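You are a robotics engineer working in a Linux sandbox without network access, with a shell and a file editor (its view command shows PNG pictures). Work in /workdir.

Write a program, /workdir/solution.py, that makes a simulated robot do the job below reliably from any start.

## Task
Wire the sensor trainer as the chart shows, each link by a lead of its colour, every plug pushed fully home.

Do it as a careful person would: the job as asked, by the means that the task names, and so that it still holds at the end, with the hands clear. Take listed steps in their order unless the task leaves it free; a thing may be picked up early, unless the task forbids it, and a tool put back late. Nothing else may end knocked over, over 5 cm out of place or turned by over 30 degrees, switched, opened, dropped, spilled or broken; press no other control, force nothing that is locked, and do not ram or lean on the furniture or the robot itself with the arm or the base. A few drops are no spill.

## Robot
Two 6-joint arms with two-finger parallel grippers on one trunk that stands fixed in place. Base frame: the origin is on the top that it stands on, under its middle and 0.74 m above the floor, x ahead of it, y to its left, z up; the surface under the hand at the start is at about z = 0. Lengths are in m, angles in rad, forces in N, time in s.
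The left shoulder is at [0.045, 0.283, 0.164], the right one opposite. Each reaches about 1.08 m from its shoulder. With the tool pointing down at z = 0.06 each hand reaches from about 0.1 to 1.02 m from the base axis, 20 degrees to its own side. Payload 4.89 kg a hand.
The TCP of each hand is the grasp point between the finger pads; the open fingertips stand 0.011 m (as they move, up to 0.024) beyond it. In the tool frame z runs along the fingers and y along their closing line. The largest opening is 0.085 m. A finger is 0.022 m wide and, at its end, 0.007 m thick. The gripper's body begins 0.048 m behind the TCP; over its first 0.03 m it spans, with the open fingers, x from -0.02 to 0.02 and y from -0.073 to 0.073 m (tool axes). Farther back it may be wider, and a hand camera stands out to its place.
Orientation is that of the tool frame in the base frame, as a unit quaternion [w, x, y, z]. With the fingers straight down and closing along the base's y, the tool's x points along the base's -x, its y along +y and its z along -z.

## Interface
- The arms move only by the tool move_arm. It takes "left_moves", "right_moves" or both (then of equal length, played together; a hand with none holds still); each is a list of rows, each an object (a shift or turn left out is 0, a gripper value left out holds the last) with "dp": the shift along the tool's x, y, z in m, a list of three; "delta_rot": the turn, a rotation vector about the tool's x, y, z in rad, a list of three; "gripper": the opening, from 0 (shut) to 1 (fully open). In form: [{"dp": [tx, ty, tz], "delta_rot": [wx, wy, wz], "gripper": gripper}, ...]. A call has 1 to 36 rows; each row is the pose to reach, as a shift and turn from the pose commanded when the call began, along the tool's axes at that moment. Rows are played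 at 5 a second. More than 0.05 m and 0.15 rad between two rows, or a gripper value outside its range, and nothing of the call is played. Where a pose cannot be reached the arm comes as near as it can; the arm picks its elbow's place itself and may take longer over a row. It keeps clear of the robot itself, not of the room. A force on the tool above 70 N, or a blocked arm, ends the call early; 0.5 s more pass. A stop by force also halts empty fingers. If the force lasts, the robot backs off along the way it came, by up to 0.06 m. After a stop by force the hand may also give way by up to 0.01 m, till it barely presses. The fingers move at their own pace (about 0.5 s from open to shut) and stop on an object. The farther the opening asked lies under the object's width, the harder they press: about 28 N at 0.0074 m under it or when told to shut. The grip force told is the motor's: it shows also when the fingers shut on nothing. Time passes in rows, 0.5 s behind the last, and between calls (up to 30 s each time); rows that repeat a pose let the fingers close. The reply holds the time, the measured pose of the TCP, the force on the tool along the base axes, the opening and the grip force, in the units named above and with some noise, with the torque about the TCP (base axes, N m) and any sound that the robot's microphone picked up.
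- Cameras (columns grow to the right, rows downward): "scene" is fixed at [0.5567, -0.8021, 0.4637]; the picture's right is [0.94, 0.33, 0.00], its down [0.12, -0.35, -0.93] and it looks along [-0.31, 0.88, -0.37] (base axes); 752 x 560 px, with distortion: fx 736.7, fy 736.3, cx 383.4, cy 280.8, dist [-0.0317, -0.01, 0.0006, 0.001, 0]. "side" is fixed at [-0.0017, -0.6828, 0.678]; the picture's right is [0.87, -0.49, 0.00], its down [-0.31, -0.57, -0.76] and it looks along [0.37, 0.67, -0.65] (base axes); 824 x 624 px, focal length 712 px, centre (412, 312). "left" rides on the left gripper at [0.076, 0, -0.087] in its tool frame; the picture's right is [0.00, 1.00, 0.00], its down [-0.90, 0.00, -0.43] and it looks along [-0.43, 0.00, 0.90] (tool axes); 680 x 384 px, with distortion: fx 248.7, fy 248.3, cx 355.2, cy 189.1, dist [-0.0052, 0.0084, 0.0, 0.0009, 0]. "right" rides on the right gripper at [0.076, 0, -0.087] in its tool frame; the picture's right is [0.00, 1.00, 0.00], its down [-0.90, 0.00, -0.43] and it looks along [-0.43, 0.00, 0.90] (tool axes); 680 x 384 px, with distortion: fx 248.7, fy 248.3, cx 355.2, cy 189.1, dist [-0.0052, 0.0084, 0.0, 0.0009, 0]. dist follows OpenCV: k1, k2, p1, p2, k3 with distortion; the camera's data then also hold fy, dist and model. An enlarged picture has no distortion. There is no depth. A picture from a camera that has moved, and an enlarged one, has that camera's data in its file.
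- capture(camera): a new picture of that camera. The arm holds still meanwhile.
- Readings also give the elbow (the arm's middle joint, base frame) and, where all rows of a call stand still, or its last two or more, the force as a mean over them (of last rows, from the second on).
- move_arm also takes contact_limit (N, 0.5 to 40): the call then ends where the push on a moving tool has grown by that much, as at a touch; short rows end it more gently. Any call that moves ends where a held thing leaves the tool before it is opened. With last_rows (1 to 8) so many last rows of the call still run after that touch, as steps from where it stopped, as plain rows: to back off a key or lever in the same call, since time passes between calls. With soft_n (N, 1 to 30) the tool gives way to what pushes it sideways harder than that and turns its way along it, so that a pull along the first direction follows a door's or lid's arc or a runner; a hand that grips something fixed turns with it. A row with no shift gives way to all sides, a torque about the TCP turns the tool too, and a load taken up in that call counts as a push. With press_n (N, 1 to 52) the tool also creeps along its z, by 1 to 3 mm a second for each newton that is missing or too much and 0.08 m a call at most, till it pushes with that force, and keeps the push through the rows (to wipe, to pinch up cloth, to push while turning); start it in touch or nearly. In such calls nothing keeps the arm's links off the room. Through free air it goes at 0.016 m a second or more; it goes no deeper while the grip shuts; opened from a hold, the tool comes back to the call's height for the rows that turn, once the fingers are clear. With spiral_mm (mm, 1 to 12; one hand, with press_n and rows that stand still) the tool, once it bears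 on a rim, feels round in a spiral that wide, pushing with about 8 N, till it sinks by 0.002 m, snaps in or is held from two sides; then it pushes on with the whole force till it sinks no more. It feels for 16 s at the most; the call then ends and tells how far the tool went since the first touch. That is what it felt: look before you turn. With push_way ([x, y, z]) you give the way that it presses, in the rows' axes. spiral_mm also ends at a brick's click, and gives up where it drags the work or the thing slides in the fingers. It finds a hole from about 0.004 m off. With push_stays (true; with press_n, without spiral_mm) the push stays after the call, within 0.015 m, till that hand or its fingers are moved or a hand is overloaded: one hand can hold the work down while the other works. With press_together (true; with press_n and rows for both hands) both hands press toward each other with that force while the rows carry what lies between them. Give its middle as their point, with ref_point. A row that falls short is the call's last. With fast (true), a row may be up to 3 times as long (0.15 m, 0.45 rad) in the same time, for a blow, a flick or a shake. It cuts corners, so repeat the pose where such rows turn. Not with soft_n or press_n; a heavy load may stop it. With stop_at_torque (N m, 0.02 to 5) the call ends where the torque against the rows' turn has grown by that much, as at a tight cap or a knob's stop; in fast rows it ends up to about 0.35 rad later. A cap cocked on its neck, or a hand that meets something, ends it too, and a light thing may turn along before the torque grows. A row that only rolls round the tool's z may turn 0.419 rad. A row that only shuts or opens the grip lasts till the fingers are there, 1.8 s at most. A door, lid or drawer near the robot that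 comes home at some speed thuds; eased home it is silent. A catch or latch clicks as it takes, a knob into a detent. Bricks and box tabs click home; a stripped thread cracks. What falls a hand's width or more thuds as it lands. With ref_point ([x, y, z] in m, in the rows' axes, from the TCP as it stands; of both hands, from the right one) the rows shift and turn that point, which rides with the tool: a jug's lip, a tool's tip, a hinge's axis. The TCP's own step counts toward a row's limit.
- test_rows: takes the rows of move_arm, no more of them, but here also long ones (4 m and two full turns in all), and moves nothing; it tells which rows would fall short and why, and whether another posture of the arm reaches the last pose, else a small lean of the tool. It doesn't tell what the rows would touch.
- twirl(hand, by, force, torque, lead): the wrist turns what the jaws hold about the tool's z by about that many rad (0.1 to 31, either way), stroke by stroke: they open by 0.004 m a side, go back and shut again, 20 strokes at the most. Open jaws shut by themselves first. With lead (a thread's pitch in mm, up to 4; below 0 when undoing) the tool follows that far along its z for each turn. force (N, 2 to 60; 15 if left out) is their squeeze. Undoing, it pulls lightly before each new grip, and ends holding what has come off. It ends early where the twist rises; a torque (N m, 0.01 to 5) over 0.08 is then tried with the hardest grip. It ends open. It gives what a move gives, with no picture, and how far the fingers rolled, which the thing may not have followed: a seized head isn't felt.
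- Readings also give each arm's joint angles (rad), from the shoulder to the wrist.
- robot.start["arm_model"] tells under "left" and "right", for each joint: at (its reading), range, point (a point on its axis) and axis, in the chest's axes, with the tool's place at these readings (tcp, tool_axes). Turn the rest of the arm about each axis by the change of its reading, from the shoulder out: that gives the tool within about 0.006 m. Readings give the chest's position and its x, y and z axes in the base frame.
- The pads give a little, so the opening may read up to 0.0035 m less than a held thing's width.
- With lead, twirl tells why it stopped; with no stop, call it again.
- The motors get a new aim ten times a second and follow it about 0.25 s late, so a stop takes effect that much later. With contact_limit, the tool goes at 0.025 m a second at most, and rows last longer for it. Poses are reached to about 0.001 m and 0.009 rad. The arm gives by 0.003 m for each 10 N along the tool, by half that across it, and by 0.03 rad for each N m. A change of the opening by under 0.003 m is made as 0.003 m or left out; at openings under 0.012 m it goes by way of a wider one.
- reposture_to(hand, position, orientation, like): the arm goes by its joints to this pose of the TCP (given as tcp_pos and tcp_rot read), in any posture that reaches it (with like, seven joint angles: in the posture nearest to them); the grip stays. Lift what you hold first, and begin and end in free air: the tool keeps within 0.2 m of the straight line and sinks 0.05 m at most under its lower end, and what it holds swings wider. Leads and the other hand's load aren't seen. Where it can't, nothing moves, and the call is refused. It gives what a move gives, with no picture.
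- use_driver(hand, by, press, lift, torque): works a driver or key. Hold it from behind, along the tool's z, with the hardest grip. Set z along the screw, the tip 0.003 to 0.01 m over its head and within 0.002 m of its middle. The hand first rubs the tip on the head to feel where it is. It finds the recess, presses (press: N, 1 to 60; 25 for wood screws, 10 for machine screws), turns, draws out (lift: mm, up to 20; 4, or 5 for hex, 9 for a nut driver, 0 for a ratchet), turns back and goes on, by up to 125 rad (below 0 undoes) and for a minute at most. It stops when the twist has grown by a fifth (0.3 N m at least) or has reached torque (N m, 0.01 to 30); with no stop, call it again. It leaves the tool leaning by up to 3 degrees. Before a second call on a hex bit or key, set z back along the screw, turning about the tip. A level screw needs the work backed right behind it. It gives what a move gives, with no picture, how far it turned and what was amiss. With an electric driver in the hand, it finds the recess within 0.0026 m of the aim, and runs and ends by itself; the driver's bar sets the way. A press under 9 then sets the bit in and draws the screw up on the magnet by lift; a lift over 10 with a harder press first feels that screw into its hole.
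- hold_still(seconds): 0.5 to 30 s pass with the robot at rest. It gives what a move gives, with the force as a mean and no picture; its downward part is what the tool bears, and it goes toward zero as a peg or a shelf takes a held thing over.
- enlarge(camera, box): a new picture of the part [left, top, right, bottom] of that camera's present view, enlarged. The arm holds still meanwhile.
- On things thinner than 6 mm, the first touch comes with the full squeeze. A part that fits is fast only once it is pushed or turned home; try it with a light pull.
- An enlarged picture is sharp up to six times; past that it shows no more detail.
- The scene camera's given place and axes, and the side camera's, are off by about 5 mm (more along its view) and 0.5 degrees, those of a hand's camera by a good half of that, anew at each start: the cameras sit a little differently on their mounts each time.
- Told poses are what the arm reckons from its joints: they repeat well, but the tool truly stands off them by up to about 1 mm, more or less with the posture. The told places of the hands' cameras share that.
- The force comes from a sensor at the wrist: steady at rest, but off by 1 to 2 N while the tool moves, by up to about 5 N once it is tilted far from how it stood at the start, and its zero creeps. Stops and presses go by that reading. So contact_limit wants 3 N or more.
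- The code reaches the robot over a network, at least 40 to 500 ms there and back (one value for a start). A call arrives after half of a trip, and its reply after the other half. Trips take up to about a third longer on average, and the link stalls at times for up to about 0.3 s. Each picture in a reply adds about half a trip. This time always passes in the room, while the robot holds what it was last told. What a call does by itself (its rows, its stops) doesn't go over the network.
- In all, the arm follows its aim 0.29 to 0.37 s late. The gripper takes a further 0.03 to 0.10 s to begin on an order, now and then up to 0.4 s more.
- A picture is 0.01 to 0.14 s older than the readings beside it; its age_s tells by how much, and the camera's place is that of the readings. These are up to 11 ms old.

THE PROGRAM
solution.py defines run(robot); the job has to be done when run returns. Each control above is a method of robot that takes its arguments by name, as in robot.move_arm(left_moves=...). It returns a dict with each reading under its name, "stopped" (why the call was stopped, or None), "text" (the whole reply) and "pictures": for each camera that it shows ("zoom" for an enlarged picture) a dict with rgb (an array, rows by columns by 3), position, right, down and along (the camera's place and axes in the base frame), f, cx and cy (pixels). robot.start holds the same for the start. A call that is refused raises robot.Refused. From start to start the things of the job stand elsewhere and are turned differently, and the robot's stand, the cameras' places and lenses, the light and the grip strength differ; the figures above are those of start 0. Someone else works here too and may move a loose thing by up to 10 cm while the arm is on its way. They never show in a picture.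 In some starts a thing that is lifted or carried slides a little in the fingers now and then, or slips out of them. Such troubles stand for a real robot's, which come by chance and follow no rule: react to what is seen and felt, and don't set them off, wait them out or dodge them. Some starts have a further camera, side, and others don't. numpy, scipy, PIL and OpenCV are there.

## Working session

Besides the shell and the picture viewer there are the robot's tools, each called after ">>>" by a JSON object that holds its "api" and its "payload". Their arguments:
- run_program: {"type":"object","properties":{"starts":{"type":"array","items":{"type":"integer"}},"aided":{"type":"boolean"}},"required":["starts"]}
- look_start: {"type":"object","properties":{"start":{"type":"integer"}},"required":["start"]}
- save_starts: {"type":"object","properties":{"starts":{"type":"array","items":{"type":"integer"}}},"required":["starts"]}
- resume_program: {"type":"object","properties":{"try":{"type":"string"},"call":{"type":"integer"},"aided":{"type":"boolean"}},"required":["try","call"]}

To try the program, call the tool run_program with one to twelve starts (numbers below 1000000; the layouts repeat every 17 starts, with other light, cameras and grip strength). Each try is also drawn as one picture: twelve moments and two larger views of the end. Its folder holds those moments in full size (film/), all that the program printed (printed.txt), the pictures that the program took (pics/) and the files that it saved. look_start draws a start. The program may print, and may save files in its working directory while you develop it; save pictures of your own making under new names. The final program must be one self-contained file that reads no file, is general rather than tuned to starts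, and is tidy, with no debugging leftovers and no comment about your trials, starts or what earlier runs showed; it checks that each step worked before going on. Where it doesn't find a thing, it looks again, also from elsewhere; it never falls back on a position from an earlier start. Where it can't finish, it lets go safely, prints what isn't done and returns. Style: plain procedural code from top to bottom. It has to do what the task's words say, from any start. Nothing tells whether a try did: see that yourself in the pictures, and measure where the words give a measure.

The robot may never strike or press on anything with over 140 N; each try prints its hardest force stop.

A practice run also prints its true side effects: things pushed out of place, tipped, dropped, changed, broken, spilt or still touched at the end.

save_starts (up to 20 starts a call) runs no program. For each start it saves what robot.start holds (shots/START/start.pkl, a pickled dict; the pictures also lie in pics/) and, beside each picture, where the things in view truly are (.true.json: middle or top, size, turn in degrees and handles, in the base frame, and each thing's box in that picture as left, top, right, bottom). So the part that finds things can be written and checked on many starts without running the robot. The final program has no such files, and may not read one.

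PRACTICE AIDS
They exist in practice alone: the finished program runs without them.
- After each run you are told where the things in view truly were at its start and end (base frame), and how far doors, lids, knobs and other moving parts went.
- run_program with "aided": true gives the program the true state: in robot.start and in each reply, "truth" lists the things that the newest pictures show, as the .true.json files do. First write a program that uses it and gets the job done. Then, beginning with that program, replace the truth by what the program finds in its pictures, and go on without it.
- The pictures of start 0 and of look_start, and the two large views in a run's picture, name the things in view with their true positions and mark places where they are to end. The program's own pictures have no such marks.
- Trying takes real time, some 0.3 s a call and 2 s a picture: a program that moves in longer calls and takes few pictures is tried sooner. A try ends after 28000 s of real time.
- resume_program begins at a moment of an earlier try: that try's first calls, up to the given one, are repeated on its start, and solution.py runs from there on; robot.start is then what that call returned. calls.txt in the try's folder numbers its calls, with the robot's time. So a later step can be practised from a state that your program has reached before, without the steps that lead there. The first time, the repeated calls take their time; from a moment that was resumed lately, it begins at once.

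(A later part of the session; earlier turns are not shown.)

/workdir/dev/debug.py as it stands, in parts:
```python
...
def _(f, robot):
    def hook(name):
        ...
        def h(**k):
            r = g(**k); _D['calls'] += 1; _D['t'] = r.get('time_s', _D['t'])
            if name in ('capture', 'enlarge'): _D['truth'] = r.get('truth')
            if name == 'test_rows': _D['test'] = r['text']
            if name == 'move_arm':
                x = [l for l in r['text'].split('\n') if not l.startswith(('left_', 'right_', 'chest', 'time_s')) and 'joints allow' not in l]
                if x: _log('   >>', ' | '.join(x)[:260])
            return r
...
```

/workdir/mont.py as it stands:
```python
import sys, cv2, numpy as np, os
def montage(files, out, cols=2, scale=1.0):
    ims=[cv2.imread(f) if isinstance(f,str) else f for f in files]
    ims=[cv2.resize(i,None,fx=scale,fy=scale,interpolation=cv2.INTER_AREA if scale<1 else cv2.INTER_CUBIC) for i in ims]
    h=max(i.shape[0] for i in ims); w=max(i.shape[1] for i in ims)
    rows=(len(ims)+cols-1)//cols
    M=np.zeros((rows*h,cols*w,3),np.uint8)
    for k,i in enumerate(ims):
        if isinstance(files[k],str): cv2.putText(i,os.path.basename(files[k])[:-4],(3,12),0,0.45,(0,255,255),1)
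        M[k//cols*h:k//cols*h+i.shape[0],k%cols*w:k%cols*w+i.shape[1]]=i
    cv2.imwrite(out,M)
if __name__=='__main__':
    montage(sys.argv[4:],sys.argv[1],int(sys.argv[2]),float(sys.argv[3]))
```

```bash
cd /workdir; cat > lg.sh <<'EOF'
#!/bin/bash
# brief log
grep -vE "   plug [0-9]|   grips|  look 2|TARGET" $1/log.txt | cut -c1-${2:-190}
EOF
chmod +x lg.sh; ./lg.sh runs/011_start4 | head -90; tail -2 runs/011_start4/log.txt
```

```text
[38 77s] SURVEY 1 right
[38 77s]   leads [(0, 1, 8.4, 320), (4, 5, 8.6, 315), (2, 3, 10.3, 315), (8, 9, 7.0, 315), (6, 7, 10.2, 315)]
[42 89s]   inspect red  [325, -333, 8] hd 21 tilt 90 lk [0.73, 0.18, 0.84]
[45 95s]   look 1 red  [325, -333, 8] hd 20 tilt 90 lk [0.69, 0.17, 0.81]
[49 104s]   picked tip [15.6, -0.0, 39.0] w 0.0148 27.7
[50 104s]   heading 0.0
[52 110s]   held contrast 1.19 end -1.02 mid -0.65 width 8.101 red  [428, -185, 99] hd -80 tilt 0 lk [0.69, 0.17, 0.81]
[54 115s]    nudge -7.0 went [0.1, -0.1, -6.2] dF [0.7, -0.1, 3.0] T [0.14, 0.3, 0.13]
[55 119s]    >> heard: snap
[55 119s]    nudge -17.9 went [-0.4, -0.1, -10.1] dF [0.9, -5.4, 22.3] T [0.07, 0.09, 0.08]
[56 120s]   HOME depth 12.4 xy [0.3, -0.2] F [3.5, -6.4, 10.1]
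[66 139s] SURVEY 2 right
[66 139s]   leads [(0, 1, 17.9, 270), (4, 5, 8.7, 315), (2, 3, 10.4, 310), (7, 9, 6.8, 315), (6, 8, 10.3, 310)]
[70 153s]   inspect red  [336, -228, 9] hd 15 tilt 83 lk [0.72, 0.18, 0.84]
[73 159s]   look 1 red  [337, -228, 9] hd 16 tilt 83 lk [0.65, 0.18, 0.82]
[77 168s]   picked tip [17.7, -0.0, 37.2] w 0.0148 28.0
[78 168s]   heading 0.0
[80 173s]   held contrast 1.82 end -0.09 mid -0.66 width 7.989 red  [483, -1, 98] hd 84 tilt 0 lk [0.65, 0.18, 0.82]
[82 179s]    nudge -7.0 went [0.0, 0.4, -5.7] dF [-0.7, 0.7, 4.7] T [0.17, 0.43, 0.15]
[85 184s]    nudge -7.0 went [-0.1, 0.2, -3.0] dF [0.1, 0.6, 10.6] T [0.12, 0.3, 0.09]
[88 190s]    nudge -7.0 went [0.3, 0.3, -6.2] dF [1.3, 2.0, 4.5] T [0.1, 0.35, 0.06]
[91 195s]    nudge -7.0 went [-0.5, -0.5, -3.4] dF [-0.8, -0.6, 10.5] T [0.17, 0.15, 0.15]
[94 201s]    nudge -7.0 went [0.1, -0.3, -2.7] dF [-1.0, -1.6, 10.6] T [0.15, 0.31, 0.14]
[97 206s]    nudge -7.0 went [-0.4, -0.3, -3.3] dF [0.2, 0.3, 7.3] T [0.17, 0.35, 0.16]
[100 212s]    nudge -7.0 went [0.0, 0.6, -4.8] dF [-0.6, 2.1, 3.8] T [0.17, 0.37, 0.12]
[101 215s]    >> heard: snap
[101 215s]    nudge -18.6 went [0.3, 0.7, -10.3] dF [1.3, -0.8, 21.8] T [0.19, 0.04, 0.2]
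[102 217s]   HOME depth 11.8 xy [0.0, -0.1] F [2.7, -1.9, 11.1]
[112 236s] SURVEY 3 right
[112 236s]   leads [(0, 1, 9.3, 320), (4, 5, 8.6, 315), (2, 3, 10.4, 315), (8, 9, 6.8, 315), (6, 7, 10.1, 315)]
[116 248s]   inspect blue  [292, -124, 8] hd -17 tilt 90 lk [0.75, 0.19, 0.79] TRUE err [0.4, -1.0, -0.1] hd -17 tilt 90
[119 254s]   look 1 blue  [293, -124, 8] hd -17 tilt 90 lk [0.63, 0.18, 0.78] TRUE err [0.5, -1.0, -0.1] hd -17 tilt 90
[123 263s]   picked tip [17.8, -0.0, 37.2] w 0.0148 27.8
[124 263s]   heading 0.0
[126 269s]   held contrast 1.40 end -0.46 mid -0.27 width 8.037 blue  [427, -126, 99] hd 0 tilt 0 lk [0.63, 0.18, 0.78] TRUE err [-1.0, -0.5, -0.4] hd -1 tilt 1
[128 274s]    nudge -7.0 went [0.6, 0.0, -5.8] dF [0.1, -0.3, 2.0] T [0.16, 0.42, 0.16]
[129 277s]    >> heard: snap
[129 277s]    nudge -18.0 went [-0.7, 0.0, -10.3] dF [-3.3, -0.9, 20.4] T [0.18, -0.02, 0.17]
[130 279s]   HOME depth 12.4 xy [0.6, 0.3] F [3.7, -4.0, 7.7]
[140 298s] SURVEY 4 right
[140 298s]   leads [(0, 1, 29.7, 345), (4, 5, 7.6, 315), (2, 3, 9.3, 310), (8, 9, 7.0, 315), (6, 7, 10.4, 310)]
[144 310s]   inspect blue  [380, -99, 19] hd -0 tilt 41 lk [0.58, 0.18, 0.72] TRUE err [-0.3, -0.9, 0.3] hd 0 tilt 42
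[147 316s]   look 1 blue  [380, -99, 20] hd -0 tilt 41 lk [0.61, 0.18, 0.8] TRUE err [-0.0, -1.0, 0.6] hd 0 tilt 42
[151 326s]   picked tip [15.7, -0.0, 37.7] w 0.0152 27.9
[152 326s]   heading 0.0
[154 330s]   held contrast 2.17 end -0.59 mid -1.17 width 8.362 blue  [484, 43, 99] hd -175 tilt 0 lk [0.61, 0.18, 0.8] TRUE err [-0.1, -0.6, -0.2] hd -4 tilt 2
[156 335s]    nudge -7.0 went [-0.1, -0.1, -5.6] dF [0.6, -0.9, 2.3] T [0.22, 0.23, 0.18]
[157 339s]    >> heard: snap
[157 339s]    nudge -18.3 went [0.0, -0.1, -9.5] dF [-0.7, -2.3, 20.8] T [0.08, 0.1, 0.07]
[158 341s]   HOME depth 11.4 xy [0.5, -0.6] F [2.3, -1.8, 9.4]
[168 359s] SURVEY 5 right
[168 359s]   leads [(0, 1, 20.8, 345), (4, 5, 7.3, 315), (2, 3, 16.5, 275), (8, 9, 7.1, 315), (6, 7, 10.4, 310)]
[172 371s]   inspect blue  [158, -44, 8] hd -39 tilt 90 lk [0.67, 0.18, 0.8] TRUE err [-0.1, -0.6, -0.1] hd -38 tilt 90
[175 378s]   look 1 blue  [158, -44, 8] hd -38 tilt 90 lk [0.56, 0.18, 0.79] TRUE err [-0.2, -0.7, -0.1] hd -38 tilt 90
[179 387s]    >> stopped in row 5 (right hand): the held thing left the tool; the commanded pose is now the measured one
[179 387s]   picked tip [15.0, 0.0, 39.1] w 0.0 22.7
[179 387s] PRINT Trying again: the plug is not between the fingers.
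[189 405s] SURVEY 6 right
[189 405s]   leads [(0, 1, 26.0, 345), (4, 5, 7.8, 315), (2, 3, 13.8, 290), (8, 9, 7.2, 315), (6, 7, 10.4, 315)]
[193 418s]   inspect blue  [157, -42, 8] hd -41 tilt 90 lk [0.66, 0.18, 0.8] TRUE err [0.0, -1.5, -0.1] hd -40 tilt 90
[196 424s]   look 1 blue  [157, -43, 8] hd -40 tilt 90 lk [0.55, 0.18, 0.79] TRUE err [-0.1, -1.6, -0.1] hd -40 tilt 90
[200 433s]   picked tip [14.9, 0.0, 38.6] w 0.0148 27.8
[201 433s]   heading 0.0
[203 439s]   held contrast 1.43 end -0.69 mid -0.90 width 8.241 blue  [427, -68, 99] hd 145 tilt 0 lk [0.55, 0.18, 0.79] TRUE err [-0.9, -0.7, 0.4] hd -5 tilt 1
[205 445s]    nudge -7.0 went [-0.2, -0.4, -5.5] dF [-1.0, -1.7, 3.0] T [0.15, 0.37, 0.14]
[206 448s]    >> heard: snap
[206 448s]    nudge -18.4 went [-0.3, -0.1, -9.5] dF [-0.5, -1.8, 22.0] T [0.06, 0.05, 0.1]
[207 450s]   HOME depth 11.3 xy [0.6, -0.4] F [2.6, -3.2, 9.1]
[217 468s] SURVEY 7 right
[217 468s]   leads [(0, 1, 21.2, 345), (4, 5, 6.7, 310), (2, 3, 13.6, 285), (8, 9, 7.2, 315), (6, 7, 12.1, 310)]
[221 485s]   inspect blue  [316, -2, 11] hd -7 tilt 73 lk [0.52, 0.18, 0.78] TRUE err [0.1, 0.0, 0.1] hd -8 tilt 71
[224 490s]   look 1 blue  [316, -2, 11] hd -7 tilt 73 lk [0.46, 0.18, 0.8] TRUE err [-0.1, -0.1, 0.1] hd -8 tilt 71
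[228 500s]   picked tip [15.8, 0.0, 37.8] w 0.0148 27.6
[229 500s]   heading 0.0
[231 505s]   held contrast 2.29 end 0.26 mid -0.64 width 8.229 blue  [484, 89, 100] hd -77 tilt 0 lk [0.46, 0.18, 0.8] TRUE err [-0.8, -0.5, -0.1] hd -4 tilt 2
[233 510s]    nudge -7.0 went [-0.4, 0.7, -5.1] dF [-0.1, -1.6, 3.4] T [0.2, 0.27, 0.17]
[234 514s]    >> heard: snap
[234 514s]    nudge -18.1 went [-0.1, -0.3, -8.9] dF [-0.6, -4.1, 20.4] T [0.08, 0.07, 0.12]
[235 516s]   HOME depth 11.1 xy [-0.3, -0.1] F [1.9, -2.9, 8.7]
[246 540s] SURVEY 8 left
[246 540s]   leads [(0, 1, 38.8, 305), (9, 11, 7.8, 320), (7, 10, 7.7, 320), (6, 8, 10.4, 310)]
[250 559s]   inspect yellow  [165, 326, 8] hd -16 tilt 90 lk [0.56, 0.11, 0.88] TRUE err [1.8, 2.2, 0.4] hd -15 tilt 90
[253 564s]   look 1 yellow  [165, 325, 8] hd -15 tilt 90 lk [0.69, 0.03, 0.84] TRUE err [2.4, 1.5, 0.4] hd -15 tilt 90
[257 574s]   picked tip [15.2, 0.0, 39.2] w 0.0148 27.6
[258 574s]    unreachable left hand would fall short: row 3, 4, 5 (row 3: the arm would meet the robot's body; short by 0.054 m and 0.506 rad; no clear posture reaches the last pose from her
[259 574s]    unreachable left hand would fall short: row 3, 4, 5 (row 3: the arm would meet the robot's body; short by 0.057 m and 0.541 rad; another posture of the arm reaches the last pos
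[260 574s]    unreachable left hand would fall short: row 3, 4, 5 (row 3: the arm would meet the robot's body; short by 0.042 m and 0.384 rad; no clear posture reaches the last pose from her
[261 574s]    unreachable left hand would fall short: row 2, 3, 4, 5 (row 2: the arm would meet the robot's body; short by 0.007 m and 0.07 rad; another posture of the arm reaches the last p
[262 574s]    unreachable left hand would fall short: row 3, 4 (row 3: the arm would meet the robot's body; short by 0.012 m and 0.105 rad; another posture of the arm reaches the last pose)
[263 574s]   heading 0.45
[437 1016s] PRINT 12
[437 1016s] real 1419
```

View /workdir/runs/011_start4/film.png

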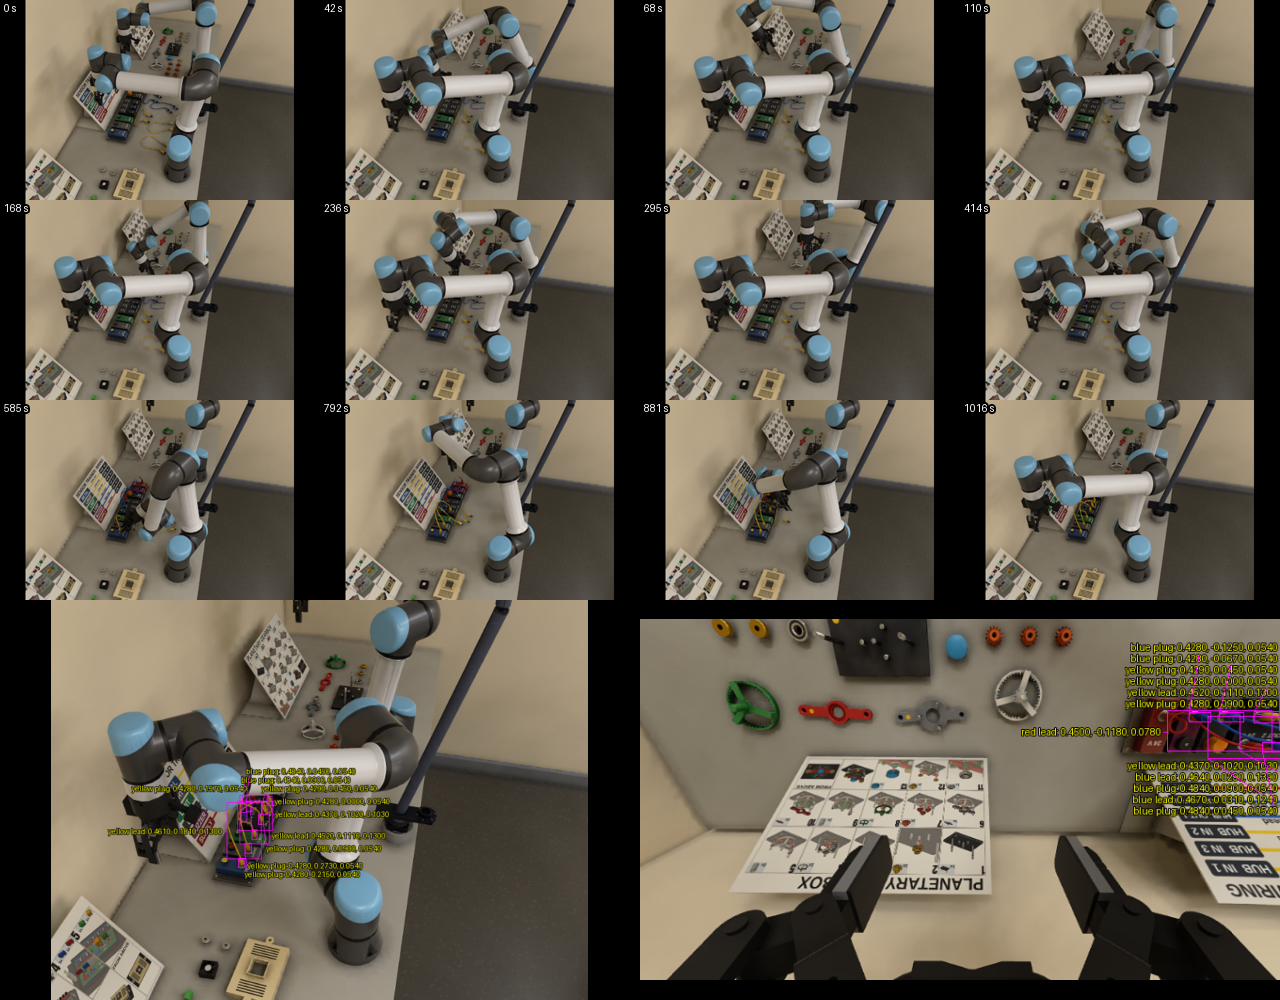

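```bash
cd /workdir && for s in 0 12 14; do echo == $s; grep -E "SURVEY|PRINT|>> stop|>> [^h]|pop|HOME|real|leads" runs/011_start$s/log.txt | sed -E 's/; the commanded.*//; s/ xy.*//' | awk '/SURVEY/{printf "%s ", $0; next}{print}' | sed -E 's/ \[[0-9]+ [0-9]+s\]   leads//' | cut -c1-150; done
```

```text
== 0
[38 65s] SURVEY 1 right [(2, 3, 7.4, 315), (0, 1, 7.5, 315), (6, 8, 10.5, 305), (5, 9, 13.5, 330), (4, 7, 7.7, 305)]
[38 65s] PRINT Trying again: no loose red lead is found.
[46 81s] SURVEY 2 right [(0, 1, 11.1, 320), (4, 5, 7.2, 315), (2, 3, 7.6, 315), (8, 11, 12.9, 325), (7, 10, 9.9, 300), (6, 9, 8.2, 310)]
[50 92s] PRINT Trying again: the red plug is no longer where it was seen.
[58 103s] SURVEY 3 right [(1, 2, 7.9, 315), (0, 3, 7.4, 315), (7, 9, 12.3, 325), (6, 8, 9.9, 305), (4, 5, 7.8, 310)]
[58 103s] PRINT Trying again: no loose red lead is found.
[66 119s] SURVEY 4 right [(2, 3, 7.3, 315), (0, 1, 7.3, 315), (6, 9, 13.2, 325), (5, 8, 10.6, 300), (4, 7, 7.9, 310)]
[70 132s] PRINT Trying again: the blue plug is no longer where it was seen.
[78 143s] SURVEY 5 right [(0, 1, 10.8, 320), (4, 5, 7.8, 315), (2, 3, 7.6, 315), (9, 10, 10.1, 305), (8, 11, 12.0, 325), (6, 7, 7.5, 310)]
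[82 156s] PRINT Trying again: the blue plug is no longer where it was seen.
[90 166s] SURVEY 6 right [(1, 2, 7.8, 315), (0, 3, 7.1, 315), (7, 9, 12.8, 330), (5, 8, 10.8, 300), (4, 6, 7.8, 305)]
[94 178s] PRINT Trying again: the blue plug is no longer where it was seen.
[102 188s] SURVEY 7 right [(2, 3, 7.4, 315), (0, 1, 7.6, 315), (6, 9, 12.6, 320), (5, 8, 10.3, 300), (4, 7, 8.1, 310)]
[111 209s]    >> stopped in row 8 (right hand): the force on the tool changed by as much as was asked
[152 278s]   NOT HOME depth 14.0
[153 280s] PRINT Trying again: the plug does not go home in LAMP.
[163 296s] SURVEY 8 right [(0, 1, 9.9, 320), (3, 4, 7.3, 315), (2, 5, 6.7, 315), (8, 11, 13.8, 330), (7, 10, 8.5, 310), (6, 9, 10.7, 310)]
[167 308s] PRINT Trying again: the blue plug is no longer where it was seen.
[175 318s] SURVEY 9 right [(1, 3, 7.3, 315), (0, 2, 6.7, 310), (7, 9, 10.4, 305), (6, 8, 12.3, 325), (4, 5, 9.6, 305)]
[179 330s] PRINT Trying again: the blue plug is no longer where it was seen.
[188 343s] SURVEY 10 left [(3, 4, 7.1, 315), (1, 2, 7.7, 310), (8, 10, 7.5, 310), (7, 11, 12.2, 330), (6, 9, 9.6, 305)]
[206 383s]   HOME depth 12.2
[216 399s] SURVEY 11 left [(3, 4, 7.4, 315), (1, 2, 7.6, 310), (9, 10, 8.2, 320), (7, 8, 8.0, 320), (5, 6, 12.6, 315)]
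[234 439s]   HOME depth 10.4
[244 455s] SURVEY 12 left [(0, 1, 9.4, 320), (4, 5, 6.8, 315), (2, 3, 10.4, 310), (10, 11, 7.5, 320), (8, 9, 7.6, 315), (6, 7, 19.6, 255)]
[262 499s]   HOME depth 12.3
[272 515s] SURVEY 13 left [(3, 4, 7.0, 315), (1, 2, 11.1, 310), (9, 11, 7.7, 315), (8, 10, 6.9, 320), (6, 7, 18.4, 255)]
[290 560s]   HOME depth 11.4
[300 576s] SURVEY 14 left [(3, 4, 7.5, 315), (1, 2, 11.4, 315), (10, 11, 8.0, 315), (8, 9, 7.2, 310), (6, 7, 19.9, 250)]
[318 622s]   HOME depth 12.3
[328 638s] SURVEY 15 left [(3, 4, 7.0, 315), (1, 2, 14.4, 310), (10, 11, 6.4, 315), (9, 12, 18.0, 320), (8, 13, 18.4, 330), (6, 7, 19.5, 255)]
[346 688s]   HOME depth 11.8
[356 703s] SURVEY 16 left [(0, 1, 8.9, 315), (4, 5, 6.4, 315), (2, 3, 21.4, 295), (11, 12, 15.9, 265), (10, 13, 7.2, 310), (8, 9, 19.6, 250)]
[357 726s] PRINT 6
[357 726s] real 956
== 12
[38 61s] SURVEY 1 right [(0, 1, 7.2, 315), (4, 5, 7.8, 315), (2, 3, 9.3, 315), (7, 9, 8.2, 320), (6, 8, 11.7, 310)]
[61 97s]   HOME depth 11.0
[71 112s] SURVEY 2 right [(0, 1, 12.9, 300), (4, 5, 7.4, 315), (2, 3, 12.6, 310), (7, 10, 7.3, 315), (6, 8, 11.7, 310)]
[89 148s]   HOME depth 10.9
[99 163s] SURVEY 3 right [(0, 1, 27.4, 220), (4, 5, 7.7, 315), (2, 3, 9.0, 315), (7, 9, 7.9, 320), (6, 8, 11.6, 315)]
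[170 277s] PRINT Trying again: the plug does not go home in BUZZER.
[180 291s] SURVEY 4 right [(0, 1, 27.4, 320), (4, 5, 10.7, 315), (2, 3, 7.3, 315), (10, 11, 8.6, 310), (7, 9, 7.1, 315), (6, 8, 11.8, 310)]
[251 406s] PRINT Trying again: the plug does not go home in BUZZER.
[261 420s] SURVEY 5 right [(0, 1, 29.2, 230), (5, 6, 9.4, 305), (2, 3, 18.2, 320), (11, 12, 9.4, 310), (8, 9, 11.6, 310), (7, 10, 7.3, 315)]
[279 463s]   HOME depth 11.1
[289 478s] SURVEY 6 right [(0, 1, 20.1, 345), (3, 6, 29.4, 320), (2, 4, 7.8, 315), (11, 12, 9.4, 310), (8, 9, 11.2, 315), (7, 10, 7.6, 315)]
[298 505s]    >> stopped in row 7 (right hand): the force on the tool changed by as much as was asked
[298 505s] PRINT Trying again: the fingers do not get down beside the plug.
[308 522s] SURVEY 7 right [(0, 1, 18.6, 280), (3, 5, 8.9, 310), (2, 4, 6.7, 315), (7, 8, 11.8, 315), (6, 9, 7.7, 315)]
[317 548s]    >> stopped in row 8 (right hand): the force on the tool changed by as much as was asked
[379 643s] PRINT Trying again: the plug does not go home in LAMP.
[389 658s] SURVEY 8 right [(0, 1, 28.5, 235), (4, 5, 8.0, 310), (2, 3, 7.8, 320), (10, 11, 8.6, 315), (8, 9, 7.4, 315), (6, 7, 12.8, 310)]
[447 755s]    >> stops so far: 1, the hardest at 72 N | stopped in row 3 (right hand): the force on the tool passed its limit at 72 N (the readings ar
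[448 759s]    >> stops so far: 2, the hardest at 72 N | stopped in row 14 (right hand): the force on the tool passed its limit at 72 N (the readings a
[448 759s]   NOT HOME depth -9.3
[449 761s]    >> stops so far: 2, the hardest at 72 N
[449 761s] PRINT Trying again: the plug does not go home in LAMP.
[450 763s]    >> stops so far: 2, the hardest at 72 N
[451 766s]    >> stops so far: 2, the hardest at 72 N
[452 768s]    >> stops so far: 2, the hardest at 72 N
[454 770s]    >> stops so far: 2, the hardest at 72 N
[456 773s]    >> stops so far: 2, the hardest at 72 N
[458 775s]    >> stops so far: 2, the hardest at 72 N
[459 775s] SURVEY 9 right [(0, 1, 30.0, 230), (3, 5, 16.2, 280), (2, 4, 7.5, 310), (10, 11, 9.5, 310), (7, 9, 7.7, 315), (6, 8, 11.8, 315)]
[460 788s]    >> stops so far: 2, the hardest at 72 N
[462 791s]    >> stops so far: 2, the hardest at 72 N
[465 796s]    >> stops so far: 2, the hardest at 72 N
[467 797s]    >> stops so far: 2, the hardest at 72 N
[468 799s]    >> stops so far: 2, the hardest at 72 N
[469 801s]    >> stops so far: 2, the hardest at 72 N
[470 803s]    >> stops so far: 2, the hardest at 72 N
[474 807s]    >> stops so far: 2, the hardest at 72 N
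[476 809s]    >> stops so far: 2, the hardest at 72 N
[477 811s]    >> stops so far: 2, the hardest at 72 N
[479 816s]    >> stops so far: 2, the hardest at 72 N
[479 816s]   HOME depth 10.3
[480 818s]    >> stops so far: 2, the hardest at 72 N
[481 822s]    >> stops so far: 2, the hardest at 72 N
[482 824s]    >> stops so far: 2, the hardest at 72 N
[484 826s]    >> stops so far: 2, the hardest at 72 N
[486 828s]    >> stops so far: 2, the hardest at 72 N
[488 831s]    >> stops so far: 2, the hardest at 72 N
[489 831s] SURVEY 10 right [(0, 1, 29.8, 230), (3, 4, 10.5, 310), (2, 5, 8.3, 315), (10, 11, 9.1, 315), (7, 8, 11.9, 310), (6, 9, 7.6, 315)]
[490 843s]    >> stops so far: 2, the hardest at 72 N
[492 846s]    >> stops so far: 2, the hardest at 72 N
[495 851s]    >> stops so far: 2, the hardest at 72 N
[497 852s]    >> stops so far: 2, the hardest at 72 N
[498 854s]    >> stops so far: 2, the hardest at 72 N | stopped in row 6 (right hand): the force on the tool changed by as much as was asked
[498 854s] PRINT Trying again: the fingers do not get down beside the plug.
[499 856s]    >> stops so far: 2, the hardest at 72 N
[500 859s]    >> stops so far: 2, the hardest at 72 N
[501 862s]    >> stops so far: 2, the hardest at 72 N
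[502 866s]    >> stops so far: 2, the hardest at 72 N
[504 868s]    >> stops so far: 2, the hardest at 72 N
[506 870s]    >> stops so far: 2, the hardest at 72 N
[508 872s]    >> stops so far: 2, the hardest at 72 N
[509 872s] SURVEY 11 left [(0, 1, 35.2, 320), (3, 4, 10.4, 300), (2, 5, 8.9, 305), (11, 12, 7.2, 320), (8, 10, 7.6, 310), (7, 9, 10.5, 310)]
[510 887s]    >> stops so far: 2, the hardest at 72 N
[512 890s]    >> stops so far: 2, the hardest at 72 N
[515 894s]    >> stops so far: 2, the hardest at 72 N
[517 895s]    >> stops so far: 2, the hardest at 72 N
[518 898s]    >> stops so far: 2, the hardest at 72 N
[519 900s]    >> stops so far: 2, the hardest at 72 N
[520 902s]    >> stops so far: 2, the hardest at 72 N
[522 906s]    >> stops so far: 2, the hardest at 72 N
[524 908s]    >> stops so far: 2, the hardest at 72 N
[525 910s]    >> stops so far: 2, the hardest at 72 N
[527 915s]    >> stops so far: 2, the hardest at 72 N
[527 915s]   HOME depth 11.8
[528 918s]    >> stops so far: 2, the hardest at 72 N
[529 921s]    >> stops so far: 2, the hardest at 72 N
[530 924s]    >> stops so far: 2, the hardest at 72 N
[532 926s]    >> stops so far: 2, the hardest at 72 N
[534 928s]    >> stops so far: 2, the hardest at 72 N
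[536 930s]    >> stops so far: 2, the hardest at 72 N
[537 930s] SURVEY 12 left [(0, 1, 31.9, 345), (3, 4, 9.4, 305), (2, 5, 9.2, 305), (9, 11, 10.6, 315), (8, 10, 7.5, 320), (7, 12, 6.3, 315)]
[538 946s]    >> stops so far: 2, the hardest at 72 N
[540 949s]    >> stops so far: 2, the hardest at 72 N
[543 953s]    >> stops so far: 2, the hardest at 72 N
[545 955s]    >> stops so far: 2, the hardest at 72 N
[546 957s]    >> stops so far: 2, the hardest at 72 N
[547 959s]    >> stops so far: 2, the hardest at 72 N
[548 961s]    >> stops so far: 2, the hardest at 72 N
[550 966s]    >> stops so far: 2, the hardest at 72 N
[552 968s]    >> stops so far: 2, the hardest at 72 N
[553 970s]    >> stops so far: 2, the hardest at 72 N
[554 971s]    >> stops so far: 2, the hardest at 72 N
[555 972s]    >> stops so far: 2, the hardest at 72 N
[556 974s]    >> stops so far: 2, the hardest at 72 N
[558 979s]    >> stops so far: 2, the hardest at 72 N
[558 979s]   HOME depth 11.6
[559 981s]    >> stops so far: 2, the hardest at 72 N
[560 984s]    >> stops so far: 2, the hardest at 72 N
[561 987s]    >> stops so far: 2, the hardest at 72 N
[563 989s]    >> stops so far: 2, the hardest at 72 N
[565 991s]    >> stops so far: 2, the hardest at 72 N
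[567 994s]    >> stops so far: 2, the hardest at 72 N
[568 994s] SURVEY 13 left [(0, 1, 47.4, 315), (3, 4, 9.7, 305), (2, 5, 9.1, 305), (10, 11, 11.0, 310), (9, 12, 7.1, 310), (7, 8, 8.9, 310)]
[569 1007s]    >> stops so far: 2, the hardest at 72 N
[571 1010s]    >> stops so far: 2, the hardest at 72 N
[574 1015s]    >> stops so far: 2, the hardest at 72 N
[576 1016s]    >> stops so far: 2, the hardest at 72 N
[577 1019s]    >> stops so far: 2, the hardest at 72 N
[578 1021s]    >> stops so far: 2, the hardest at 72 N
[579 1022s]    >> stops so far: 2, the hardest at 72 N
[581 1027s]    >> stops so far: 2, the hardest at 72 N
[583 1029s]    >> stops so far: 2, the hardest at 72 N
[584 1031s]    >> stops so far: 2, the hardest at 72 N
[586 1036s]    >> stops so far: 2, the hardest at 72 N
[586 1036s]   HOME depth 11.6
[587 1038s]    >> stops so far: 2, the hardest at 72 N
[588 1042s]    >> stops so far: 2, the hardest at 72 N
[589 1044s]    >> stops so far: 2, the hardest at 72 N
[591 1046s]    >> stops so far: 2, the hardest at 72 N
[593 1048s]    >> stops so far: 2, the hardest at 72 N
[595 1051s]    >> stops so far: 2, the hardest at 72 N
[596 1051s] SURVEY 14 left [(0, 1, 33.1, 345), (3, 4, 9.1, 305), (2, 5, 9.0, 305), (9, 10, 7.7, 315), (7, 8, 14.3, 335), (6, 11, 12.5, 305)]
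[596 1051s] PRINT Trying again: the loose end for IN 3 is not found.
[597 1069s]    >> stops so far: 2, the hardest at 72 N
[599 1072s]    >> stops so far: 2, the hardest at 72 N
[601 1074s]    >> stops so far: 2, the hardest at 72 N
[603 1076s]    >> stops so far: 2, the hardest at 72 N
[604 1076s] SURVEY 15 left [(3, 4, 10.4, 305), (2, 5, 8.7, 315), (9, 10, 7.2, 320), (7, 8, 16.5, 320), (6, 11, 12.5, 305)]
[604 1076s] PRINT Trying again: the loose end for IN 3 is not found.
[605 1094s]    >> stops so far: 2, the hardest at 72 N
[607 1096s]    >> stops so far: 2, the hardest at 72 N
[609 1099s]    >> stops so far: 2, the hardest at 72 N
[611 1101s]    >> stops so far: 2, the hardest at 72 N
[612 1101s] SURVEY 16 left [(0, 1, 46.8, 290), (3, 4, 9.2, 305), (2, 5, 9.4, 320), (9, 10, 7.3, 310), (7, 8, 14.7, 325), (6, 12, 9.7, 325)]
[612 1101s] PRINT Trying again: the loose end for IN 3 is not found.
[613 1120s]    >> stops so far: 2, the hardest at 72 N
[615 1123s]    >> stops so far: 2, the hardest at 72 N
[617 1125s]    >> stops so far: 2, the hardest at 72 N
[619 1127s]    >> stops so far: 2, the hardest at 72 N
[620 1127s] SURVEY 17 left [(0, 1, 31.0, 345), (3, 4, 9.5, 305), (2, 5, 9.9, 320), (10, 11, 7.3, 320), (8, 9, 14.4, 320), (7, 12, 12.0, 295)]
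[621 1146s]    >> stops so far: 2, the hardest at 72 N
[623 1149s]    >> stops so far: 2, the hardest at 72 N
[626 1154s]    >> stops so far: 2, the hardest at 72 N
[628 1155s]    >> stops so far: 2, the hardest at 72 N
[629 1158s]    >> stops so far: 2, the hardest at 72 N
[630 1160s]    >> stops so far: 2, the hardest at 72 N
[631 1162s]    >> stops so far: 2, the hardest at 72 N
[633 1167s]    >> stops so far: 2, the hardest at 72 N
[635 1169s]    >> stops so far: 2, the hardest at 72 N
[636 1171s]    >> stops so far: 2, the hardest at 72 N
[638 1176s]    >> stops so far: 2, the hardest at 72 N
[638 1176s]   HOME depth 11.8
[639 1178s]    >> stops so far: 2, the hardest at 72 N
[640 1181s]    >> stops so far: 2, the hardest at 72 N
[641 1184s]    >> stops so far: 2, the hardest at 72 N
[643 1187s]    >> stops so far: 2, the hardest at 72 N
[645 1189s]    >> stops so far: 2, the hardest at 72 N
[647 1191s]    >> stops so far: 2, the hardest at 72 N
[648 1191s] SURVEY 18 left [(0, 1, 45.6, 190), (3, 4, 11.2, 300), (2, 5, 7.9, 310), (9, 11, 7.0, 315), (7, 8, 14.9, 325), (6, 10, 8.5, 310)]
[649 1209s]    >> stops so far: 2, the hardest at 72 N
[651 1212s]    >> stops so far: 2, the hardest at 72 N
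[654 1217s]    >> stops so far: 2, the hardest at 72 N
[656 1218s]    >> stops so far: 2, the hardest at 72 N
[657 1221s]    >> stops so far: 2, the hardest at 72 N
[658 1223s]    >> stops so far: 2, the hardest at 72 N
[659 1224s]    >> stops so far: 2, the hardest at 72 N
[661 1229s]    >> stops so far: 2, the hardest at 72 N
[663 1231s]    >> stops so far: 2, the hardest at 72 N
[664 1233s]    >> stops so far: 2, the hardest at 72 N
[666 1237s]    >> stops so far: 2, the hardest at 72 N
[666 1237s]   HOME depth 11.5
[667 1240s]    >> stops so far: 2, the hardest at 72 N
[668 1243s]    >> stops so far: 2, the hardest at 72 N
[669 1246s]    >> stops so far: 2, the hardest at 72 N
[671 1248s]    >> stops so far: 2, the hardest at 72 N
[673 1250s]    >> stops so far: 2, the hardest at 72 N
[675 1252s]    >> stops so far: 2, the hardest at 72 N
[676 1252s] SURVEY 19 left [(0, 1, 49.6, 225), (3, 4, 11.4, 300), (2, 5, 9.5, 315), (9, 13, 8.8, 300), (8, 10, 11.8, 320), (7, 12, 12.3, 295), (6, 11,
[677 1277s]    >> stops so far: 2, the hardest at 72 N
[677 1277s] PRINT 9
[677 1277s] real 2340
== 14
[38 72s] SURVEY 1 right [(0, 1, 8.8, 320), (4, 5, 8.3, 315), (2, 3, 10.4, 310), (10, 11, 9.4, 315), (8, 9, 10.5, 315), (6, 7, 7.1, 315)]
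[59 115s]   HOME depth 12.3
[69 133s] SURVEY 2 right [(0, 1, 15.9, 285), (4, 5, 7.8, 315), (2, 3, 10.3, 310), (10, 11, 9.4, 315), (7, 9, 10.3, 315), (6, 8, 7.3, 320)]
[116 225s]   HOME depth 11.1
[126 243s] SURVEY 3 right [(0, 1, 24.0, 345), (4, 5, 8.1, 315), (2, 3, 9.8, 310), (10, 11, 9.7, 315), (7, 9, 10.2, 320), (6, 8, 7.2, 320)]
[144 290s]   HOME depth 11.5
[154 308s] SURVEY 4 right [(0, 1, 20.3, 345), (3, 4, 10.2, 310), (2, 5, 7.9, 315), (10, 11, 9.6, 315), (7, 9, 10.2, 320), (6, 8, 7.2, 315)]
[172 352s]   HOME depth 10.7
[182 369s] SURVEY 5 right [(0, 1, 20.0, 345), (4, 5, 10.5, 315), (10, 11, 9.6, 310), (8, 9, 10.1, 315), (6, 7, 7.4, 320)]
[206 422s]   HOME depth 12.0
[216 440s] SURVEY 6 right [(4, 5, 9.7, 320), (10, 11, 9.2, 315), (7, 9, 7.3, 320), (6, 8, 7.1, 315)]
[234 486s]   HOME depth 11.1
[245 508s] SURVEY 7 left [(10, 11, 8.0, 315), (7, 9, 7.0, 315), (6, 8, 7.3, 320)]
[265 558s]   HOME depth 12.2
[275 576s] SURVEY 8 left [(9, 10, 7.5, 320), (7, 11, 6.9, 320)]
[275 576s] PRINT Trying again: the loose end for IN 1 is not found.
[283 599s] SURVEY 9 left [(9, 10, 7.1, 320), (7, 11, 7.4, 315)]
[283 599s] PRINT Trying again: the loose end for IN 1 is not found.
[291 621s] SURVEY 10 left [(3, 5, 27.1, 320), (2, 4, 32.4, 310), (9, 10, 6.8, 315), (7, 11, 7.4, 315), (6, 8, 42.6, 345)]
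[300 648s]    >> stopped in row 7 (left hand): the force on the tool changed by as much as was asked
[300 648s] PRINT Trying again: the fingers do not get down beside the plug.
[310 665s] SURVEY 11 left [(10, 11, 7.0, 320), (7, 9, 7.1, 320), (6, 12, 46.7, 265)]
[343 740s]   HOME depth 12.2
[353 758s] SURVEY 12 left [(9, 10, 7.2, 320), (7, 11, 7.8, 315)]
[371 804s]   HOME depth 11.2
[381 822s] SURVEY 13 left [(0, 1, 41.1, 310), (10, 12, 28.8, 290), (9, 11, 7.4, 320), (7, 8, 6.7, 315)]
[399 872s]   HOME depth 11.6
[409 889s] SURVEY 14 left [(0, 1, 40.8, 310), (9, 11, 6.1, 315), (7, 12, 14.9, 305), (6, 8, 24.1, 320)]
[427 939s]   HOME depth 11.6
[437 956s] SURVEY 15 left [(7, 8, 8.2, 315), (6, 11, 35.9, 310)]
[438 974s] PRINT 11
[438 974s] real 1397
```

```bash
cd /workdir && sed -i "s/'chest', 'time_s'))/'chest', 'time_s', 'stops so far'))/" dev/debug.py && sed -i 's/|TARGET"/|TARGET|N$"/' lg.sh && grep -E "TARGET|look 2" runs/011_start0/log.txt | head -8 | cut -c1-150; ls runs/011_start0/pics | grep png | sed -n '20,40p' | tr '\n' ' '; python3 mont.py tmp/c.png 2 1 runs/011_start0/pics/0{48,50,68,70}_zoom.png
```

```text
[46 81s] TARGET red  [108, -215, 8] hd -3 tilt 90 lk [-0.05, 0.17, 0.71]
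[50 92s]   look 2 red  [107, -215, 6] hd -5 tilt 94 lk [-0.06, 0.18, -0.08]
[66 119s] TARGET blue  [189, -254, 8] hd 20 tilt 90 lk [0.34, 0.16, 0.77] TRUE err [1.3, 0.3, -0.3] hd 17 tilt 90
[70 132s]   look 2 blue  [188, -255, 6] hd 15 tilt 97 lk [-0.05, 0.17, -0.02] TRUE err [0.4, -0.5, -1.8] hd 17 tilt 90
[78 143s] TARGET blue  [189, -254, 8] hd 19 tilt 90 lk [0.39, 0.15, 0.76] TRUE err [1.2, 0.2, -0.3] hd 17 tilt 90
[82 156s]   look 2 blue  [189, -254, 6] hd 16 tilt 94 lk [-0.08, 0.17, -0.03] TRUE err [0.8, 0.1, -1.6] hd 17 tilt 90
[90 166s] TARGET blue  [189, -254, 8] hd 20 tilt 90 lk [0.44, 0.16, 0.77] TRUE err [1.4, 0.3, -0.3] hd 17 tilt 90
[94 178s]   look 2 blue  [189, -254, 6] hd 16 tilt 95 lk [-0.06, 0.17, -0.02] TRUE err [0.5, -0.1, -1.8] hd 17 tilt 90
041_zoom.png 043_zoom.png 045_zoom.png 048_zoom.png 051_zoom.png 053_zoom.png 056_zoom.png 058_zoom.png 061_zoom.png 063_zoom.png 066_zoom.png 068_zoom.png 070_zoom.png 073_zoom.png 076_zoom.png 078_zoom.png 080_zoom.png 083_zoom.png 086_zoom.png 088_zoom.png 091_zoom.png [ WARN:0@0.044] global loadsave.cpp:275 findDecoder imread_('runs/011_start0/pics/050_zoom.png'): can't open/read file: check file path/integrity
Traceback (most recent call last):
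  File "/workdir/mont.py", line 13, in <module>
    montage(sys.argv[4:],sys.argv[1],int(sys.argv[2]),float(sys.argv[3]))
    ~~~~~~~^^^^^^^^^^^^^^^^^^^^^^^^^^^^^^^^^^^^^^^^^^^^^^^^^^^^^^^^^^^^^^
  File "/workdir/mont.py", line 4, in montage
    ims=[cv2.resize(i,None,fx=scale,fy=scale,interpolation=cv2.INTER_AREA if scale<1 else cv2.INTER_CUBIC) for i in ims]
         ~~~~~~~~~~^^^^^^^^^^^^^^^^^^^^^^^^^^^^^^^^^^^^^^^^^^^^^^^^^^^^^^^^^^^^^^^^^^^^^^^^^^^^^^^^^^^^^^^
cv2.error: OpenCV(4.12.0) /io/opencv/modules/imgproc/src/resize.cpp:4208: error: (-215:Assertion failed) !ssize.empty() in function 'resize'
```

View /workdir/tmp/c.png

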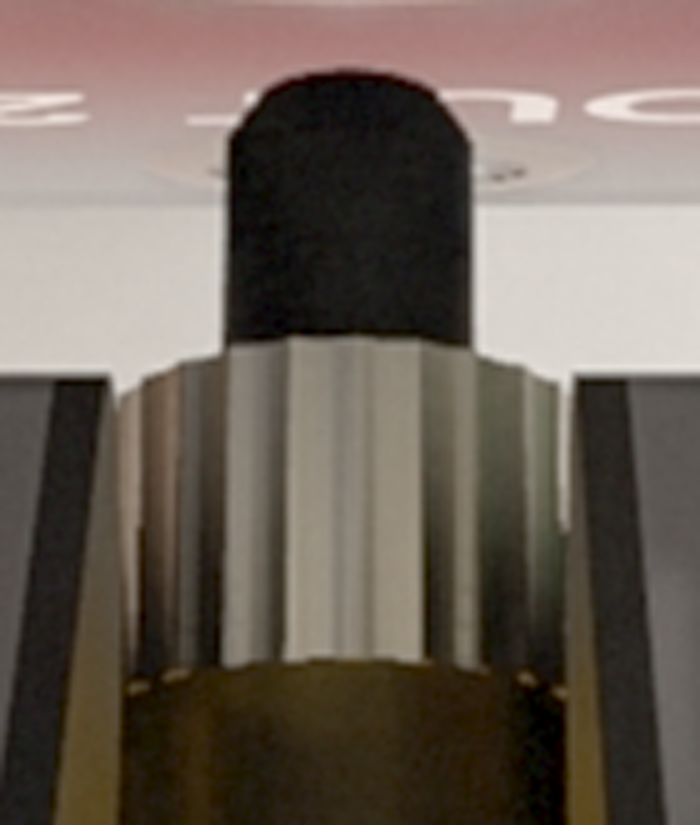

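View /workdir/runs/011_start14/sv08.jpg

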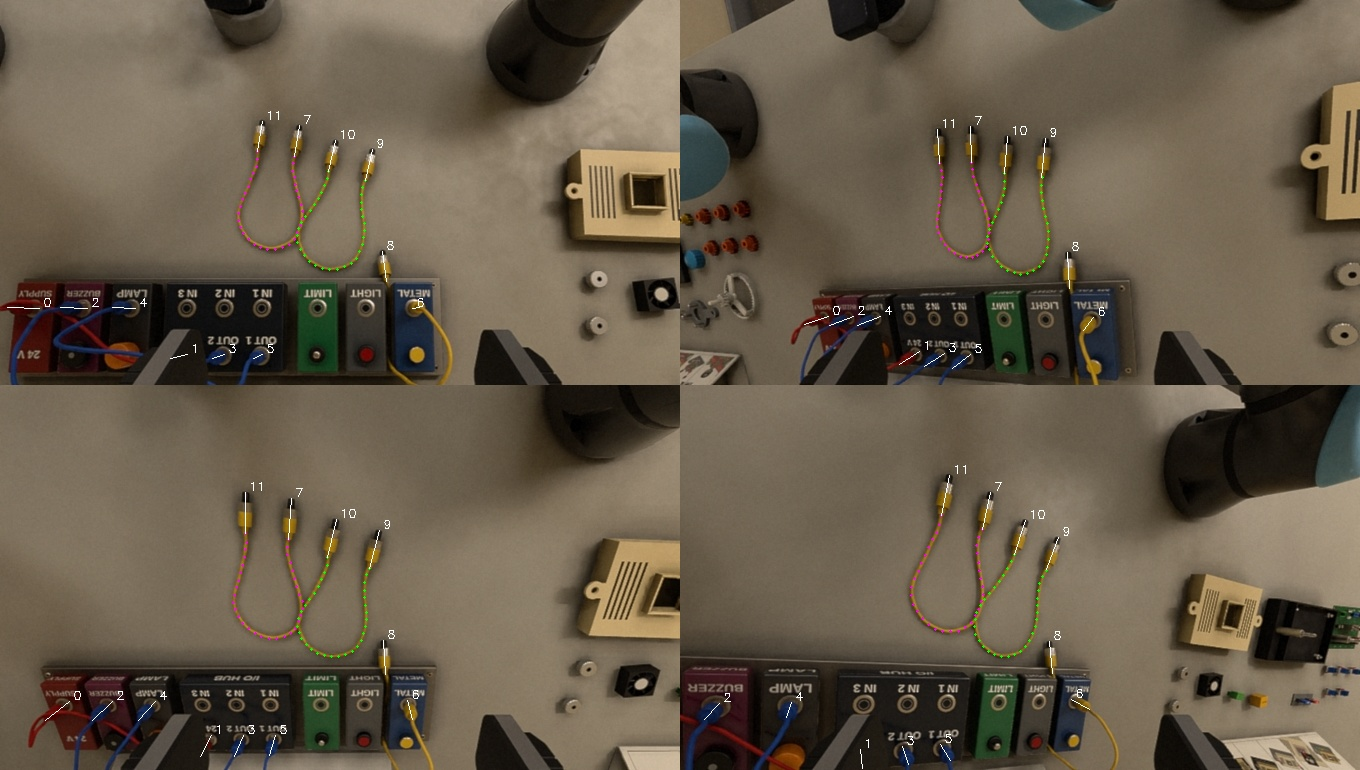

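```bash
cd /workdir && sed -n '50,56p' runs/011_start0/calls.txt | cut -c1-120; python3 mont.py tmp/c.png 2 1 runs/011_start0/pics/0{48,58,61,86}_zoom.png; ./lg.sh runs/011_start12 | awk -F'[][ ]' '$2>=103 && $2<=125 || $2>=289 && $2<=330 || $2>=389 && $2<=412|| $2>=444 && $2<=449' | cut -c1-170
```

```text
50 92.6 s enlarge
51 95.4 s move_arm
52 95.6 s enlarge
53 97.9 s move_arm
54 98.1 s enlarge
55 100.4 s move_arm
56 100.6 s enlarge
[103 174s]   inspect blue  [284, -263, 8] hd -1 tilt 90 lk [0.73, 0.18, 0.79] TRUE err [1.3, 0.1, 0.0] hd -2 tilt 90
[106 178s]   look 1 blue  [284, -263, 8] hd -2 tilt 90 lk [0.67, 0.17, 0.77] TRUE err [1.4, 0.3, 0.0] hd -2 tilt 90
[110 186s]   picked tip [18.2, 0.0, 37.4] w 0.0148 31.9
[111 186s]   heading -0.3
[113 191s]   held contrast 1.91 end -1.01 mid -0.43 width 8.233 blue  [428, -225, 98] hd 5 tilt 0 lk [0.67, 0.17, 0.77] TRUE err [-1.0, 0.3, 1.1] hd -16 tilt 1
[115 195s]    nudge -7.0 went [0.0, -0.3, -5.9] dF [0.2, -0.2, 4.5] T [-0.2, -0.13, -0.08]
[118 199s]    nudge -7.0 went [-0.4, 0.2, -2.5] dF [-1.1, 0.9, 11.5] T [-0.26, -0.32, -0.1]
[121 204s]    nudge -7.0 went [0.2, 0.0, -5.3] dF [-0.2, 0.3, 5.6] T [-0.22, -0.21, -0.06]
[124 208s]    nudge -7.0 went [-0.5, 0.1, -2.5] dF [-0.3, -0.9, 14.0] T [-0.26, -0.33, -0.09]
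[289 478s] SURVEY 6 right
[289 478s]   leads [(0, 1, 20.1, 345), (3, 6, 29.4, 320), (2, 4, 7.8, 315), (11, 12, 9.4, 310), (8, 9, 11.2, 315), (7, 10, 7.6, 315)]
[293 494s]   inspect blue  [365, -263, 9] hd 82 tilt 85 lk [0.51, -0.1, 0.72] TRUE err [0.0, 1.4, 0.1] hd 244 tilt 82
[296 501s]   look 1 blue  [358, -261, 8] hd 55 tilt 81 lk [0.68, 0.17, 0.67] TRUE err [1.2, 2.1, 0.9] hd 52 tilt 90
[298 505s]    >> stopped in row 7 (right hand): the force on the tool changed by as much as was asked; the commanded pose now lies on the row's line, as far along as the 
[298 505s] PRINT Trying again: the fingers do not get down beside the plug.
[308 522s] SURVEY 7 right
[308 522s]   leads [(0, 1, 18.6, 280), (3, 5, 8.9, 310), (2, 4, 6.7, 315), (7, 8, 11.8, 315), (6, 9, 7.7, 315)]
[312 538s]   inspect blue  [382, -240, 23] hd 61 tilt 65 lk [0.37, 0.04, 0.73] TRUE err [-1.1, -2.3, 4.4] hd 54 tilt 42
[315 544s]   look 1 blue  [381, -239, 23] hd 47 tilt 58 lk [0.45, 0.15, 0.78] TRUE err [-1.7, -0.5, 3.8] hd 54 tilt 42
[317 548s]    >> stopped in row 8 (right hand): the force on the tool changed by as much as was asked; the commanded pose now lies on the row's line, as far along as the 
[319 551s]   picked tip [16.0, -0.0, 38.2] w 0.0151 31.6
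[320 551s]   heading -0.9
[322 556s]   held contrast 2.05 end 1.58 mid 1.24 width 7.843 blue  [429, -166, 101] hd 92 tilt 0 lk [0.45, 0.15, 0.78] TRUE err [-2.2, 4.0, 2.3] hd -9 tilt 15
[324 560s]    nudge -7.0 went [0.0, 1.0, -1.4] dF [-1.5, -0.2, 17.7] T [-0.73, -0.4, -0.04]
[327 565s]    nudge -7.0 went [-0.3, 0.4, -1.0] dF [-1.7, -0.4, 17.8] T [-0.74, -0.41, -0.04]
[330 569s]    nudge -7.0 went [-0.2, 1.0, -1.5] dF [-3.0, -0.6, 18.2] T [-0.74, -0.39, -0.02]
[389 658s] SURVEY 8 right
[389 658s]   leads [(0, 1, 28.5, 235), (4, 5, 8.0, 310), (2, 3, 7.8, 320), (10, 11, 8.6, 315), (8, 9, 7.4, 315), (6, 7, 12.8, 310)]
[393 674s]   inspect blue  [406, -165, 50] hd 106 tilt 77 lk [0.16, -0.07, 0.81] TRUE err [-1.8, 1.2, -0.1] hd -64 tilt 85
[396 682s]   look 1 blue  [406, -163, 51] hd 112 tilt 81 lk [0.64, 0.17, 0.73] TRUE err [0.2, 2.2, 0.7] hd -74 tilt 90
[400 689s]   picked tip [20.6, -0.0, 35.6] w 0.0148 31.0
[401 689s]    unreachable right hand would fall short: row 2, 3, 4, 5 (row 2: the arm would meet the robot's body; short by 0.003 m and 0.07 rad; no clear posture reaches
[402 689s]    unreachable right hand would fall short: row 2, 3, 4, 5 (row 2: the arm would meet the robot's body; short by 0.009 m and 0.209 rad; no clear posture reache
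[403 689s]    unreachable right hand would fall short: row 3 (row 3: the arm would meet the robot's body; short by 0.012 m and 0.367 rad; another posture of the arm reach
[404 689s]    unreachable right hand would fall short: row 2, 3, 4, 5 (row 2: the arm would meet the robot's body; short by 0.012 m and 0.279 rad; no clear posture reache
[405 689s]   heading -0.0
[407 695s]   held contrast 1.15 end 12.27 mid -0.15 width 9.761 blue  [428, -167, 112] hd 103 tilt 0 lk [0.64, 0.17, 0.73] TRUE err [0.7, 0.2, -1.4] hd 189 tilt 19
[409 699s]    nudge -7.0 went [0.0, -0.1, -4.8] dF [0.4, 0.1, 5.4] T [-0.22, -0.06, -0.11]
[412 704s]    nudge -7.0 went [-0.2, 0.2, -4.0] dF [0.8, -0.4, 6.0] T [-0.13, -0.1, -0.12]
[444 752s]    nudge -7.0 went [-0.4, 0.0, -0.3] dF [1.5, 0.2, 17.3] T [-0.3, -1.07, 0.0]
[447 755s]    >> stops so far: 1, the hardest at 72 N | stopped in row 3 (right hand): the force on the tool passed its limit at 72 N (the readings are from after the sto
[447 755s]    nudge -7.0 went [-0.2, -0.1, 0.1] dF [9.5, -2.1, -59.7] T [-0.19, -0.05, -0.13]
[448 759s]    >> stops so far: 2, the hardest at 72 N | stopped in row 14 (right hand): the force on the tool passed its limit at 72 N (the readings are from after the st
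[448 759s]    nudge -29.3 went [-1.4, 0.1, -0.8] dF [1.0, -0.1, 1.5] T [-0.2, -0.07, -0.1]
[448 759s]   NOT HOME depth -9.3 xy [-0.7, 0.1] F [0.4, 1.9, 4.1]
[449 761s] PRINT Trying again: the plug does not go home in LAMP.
```

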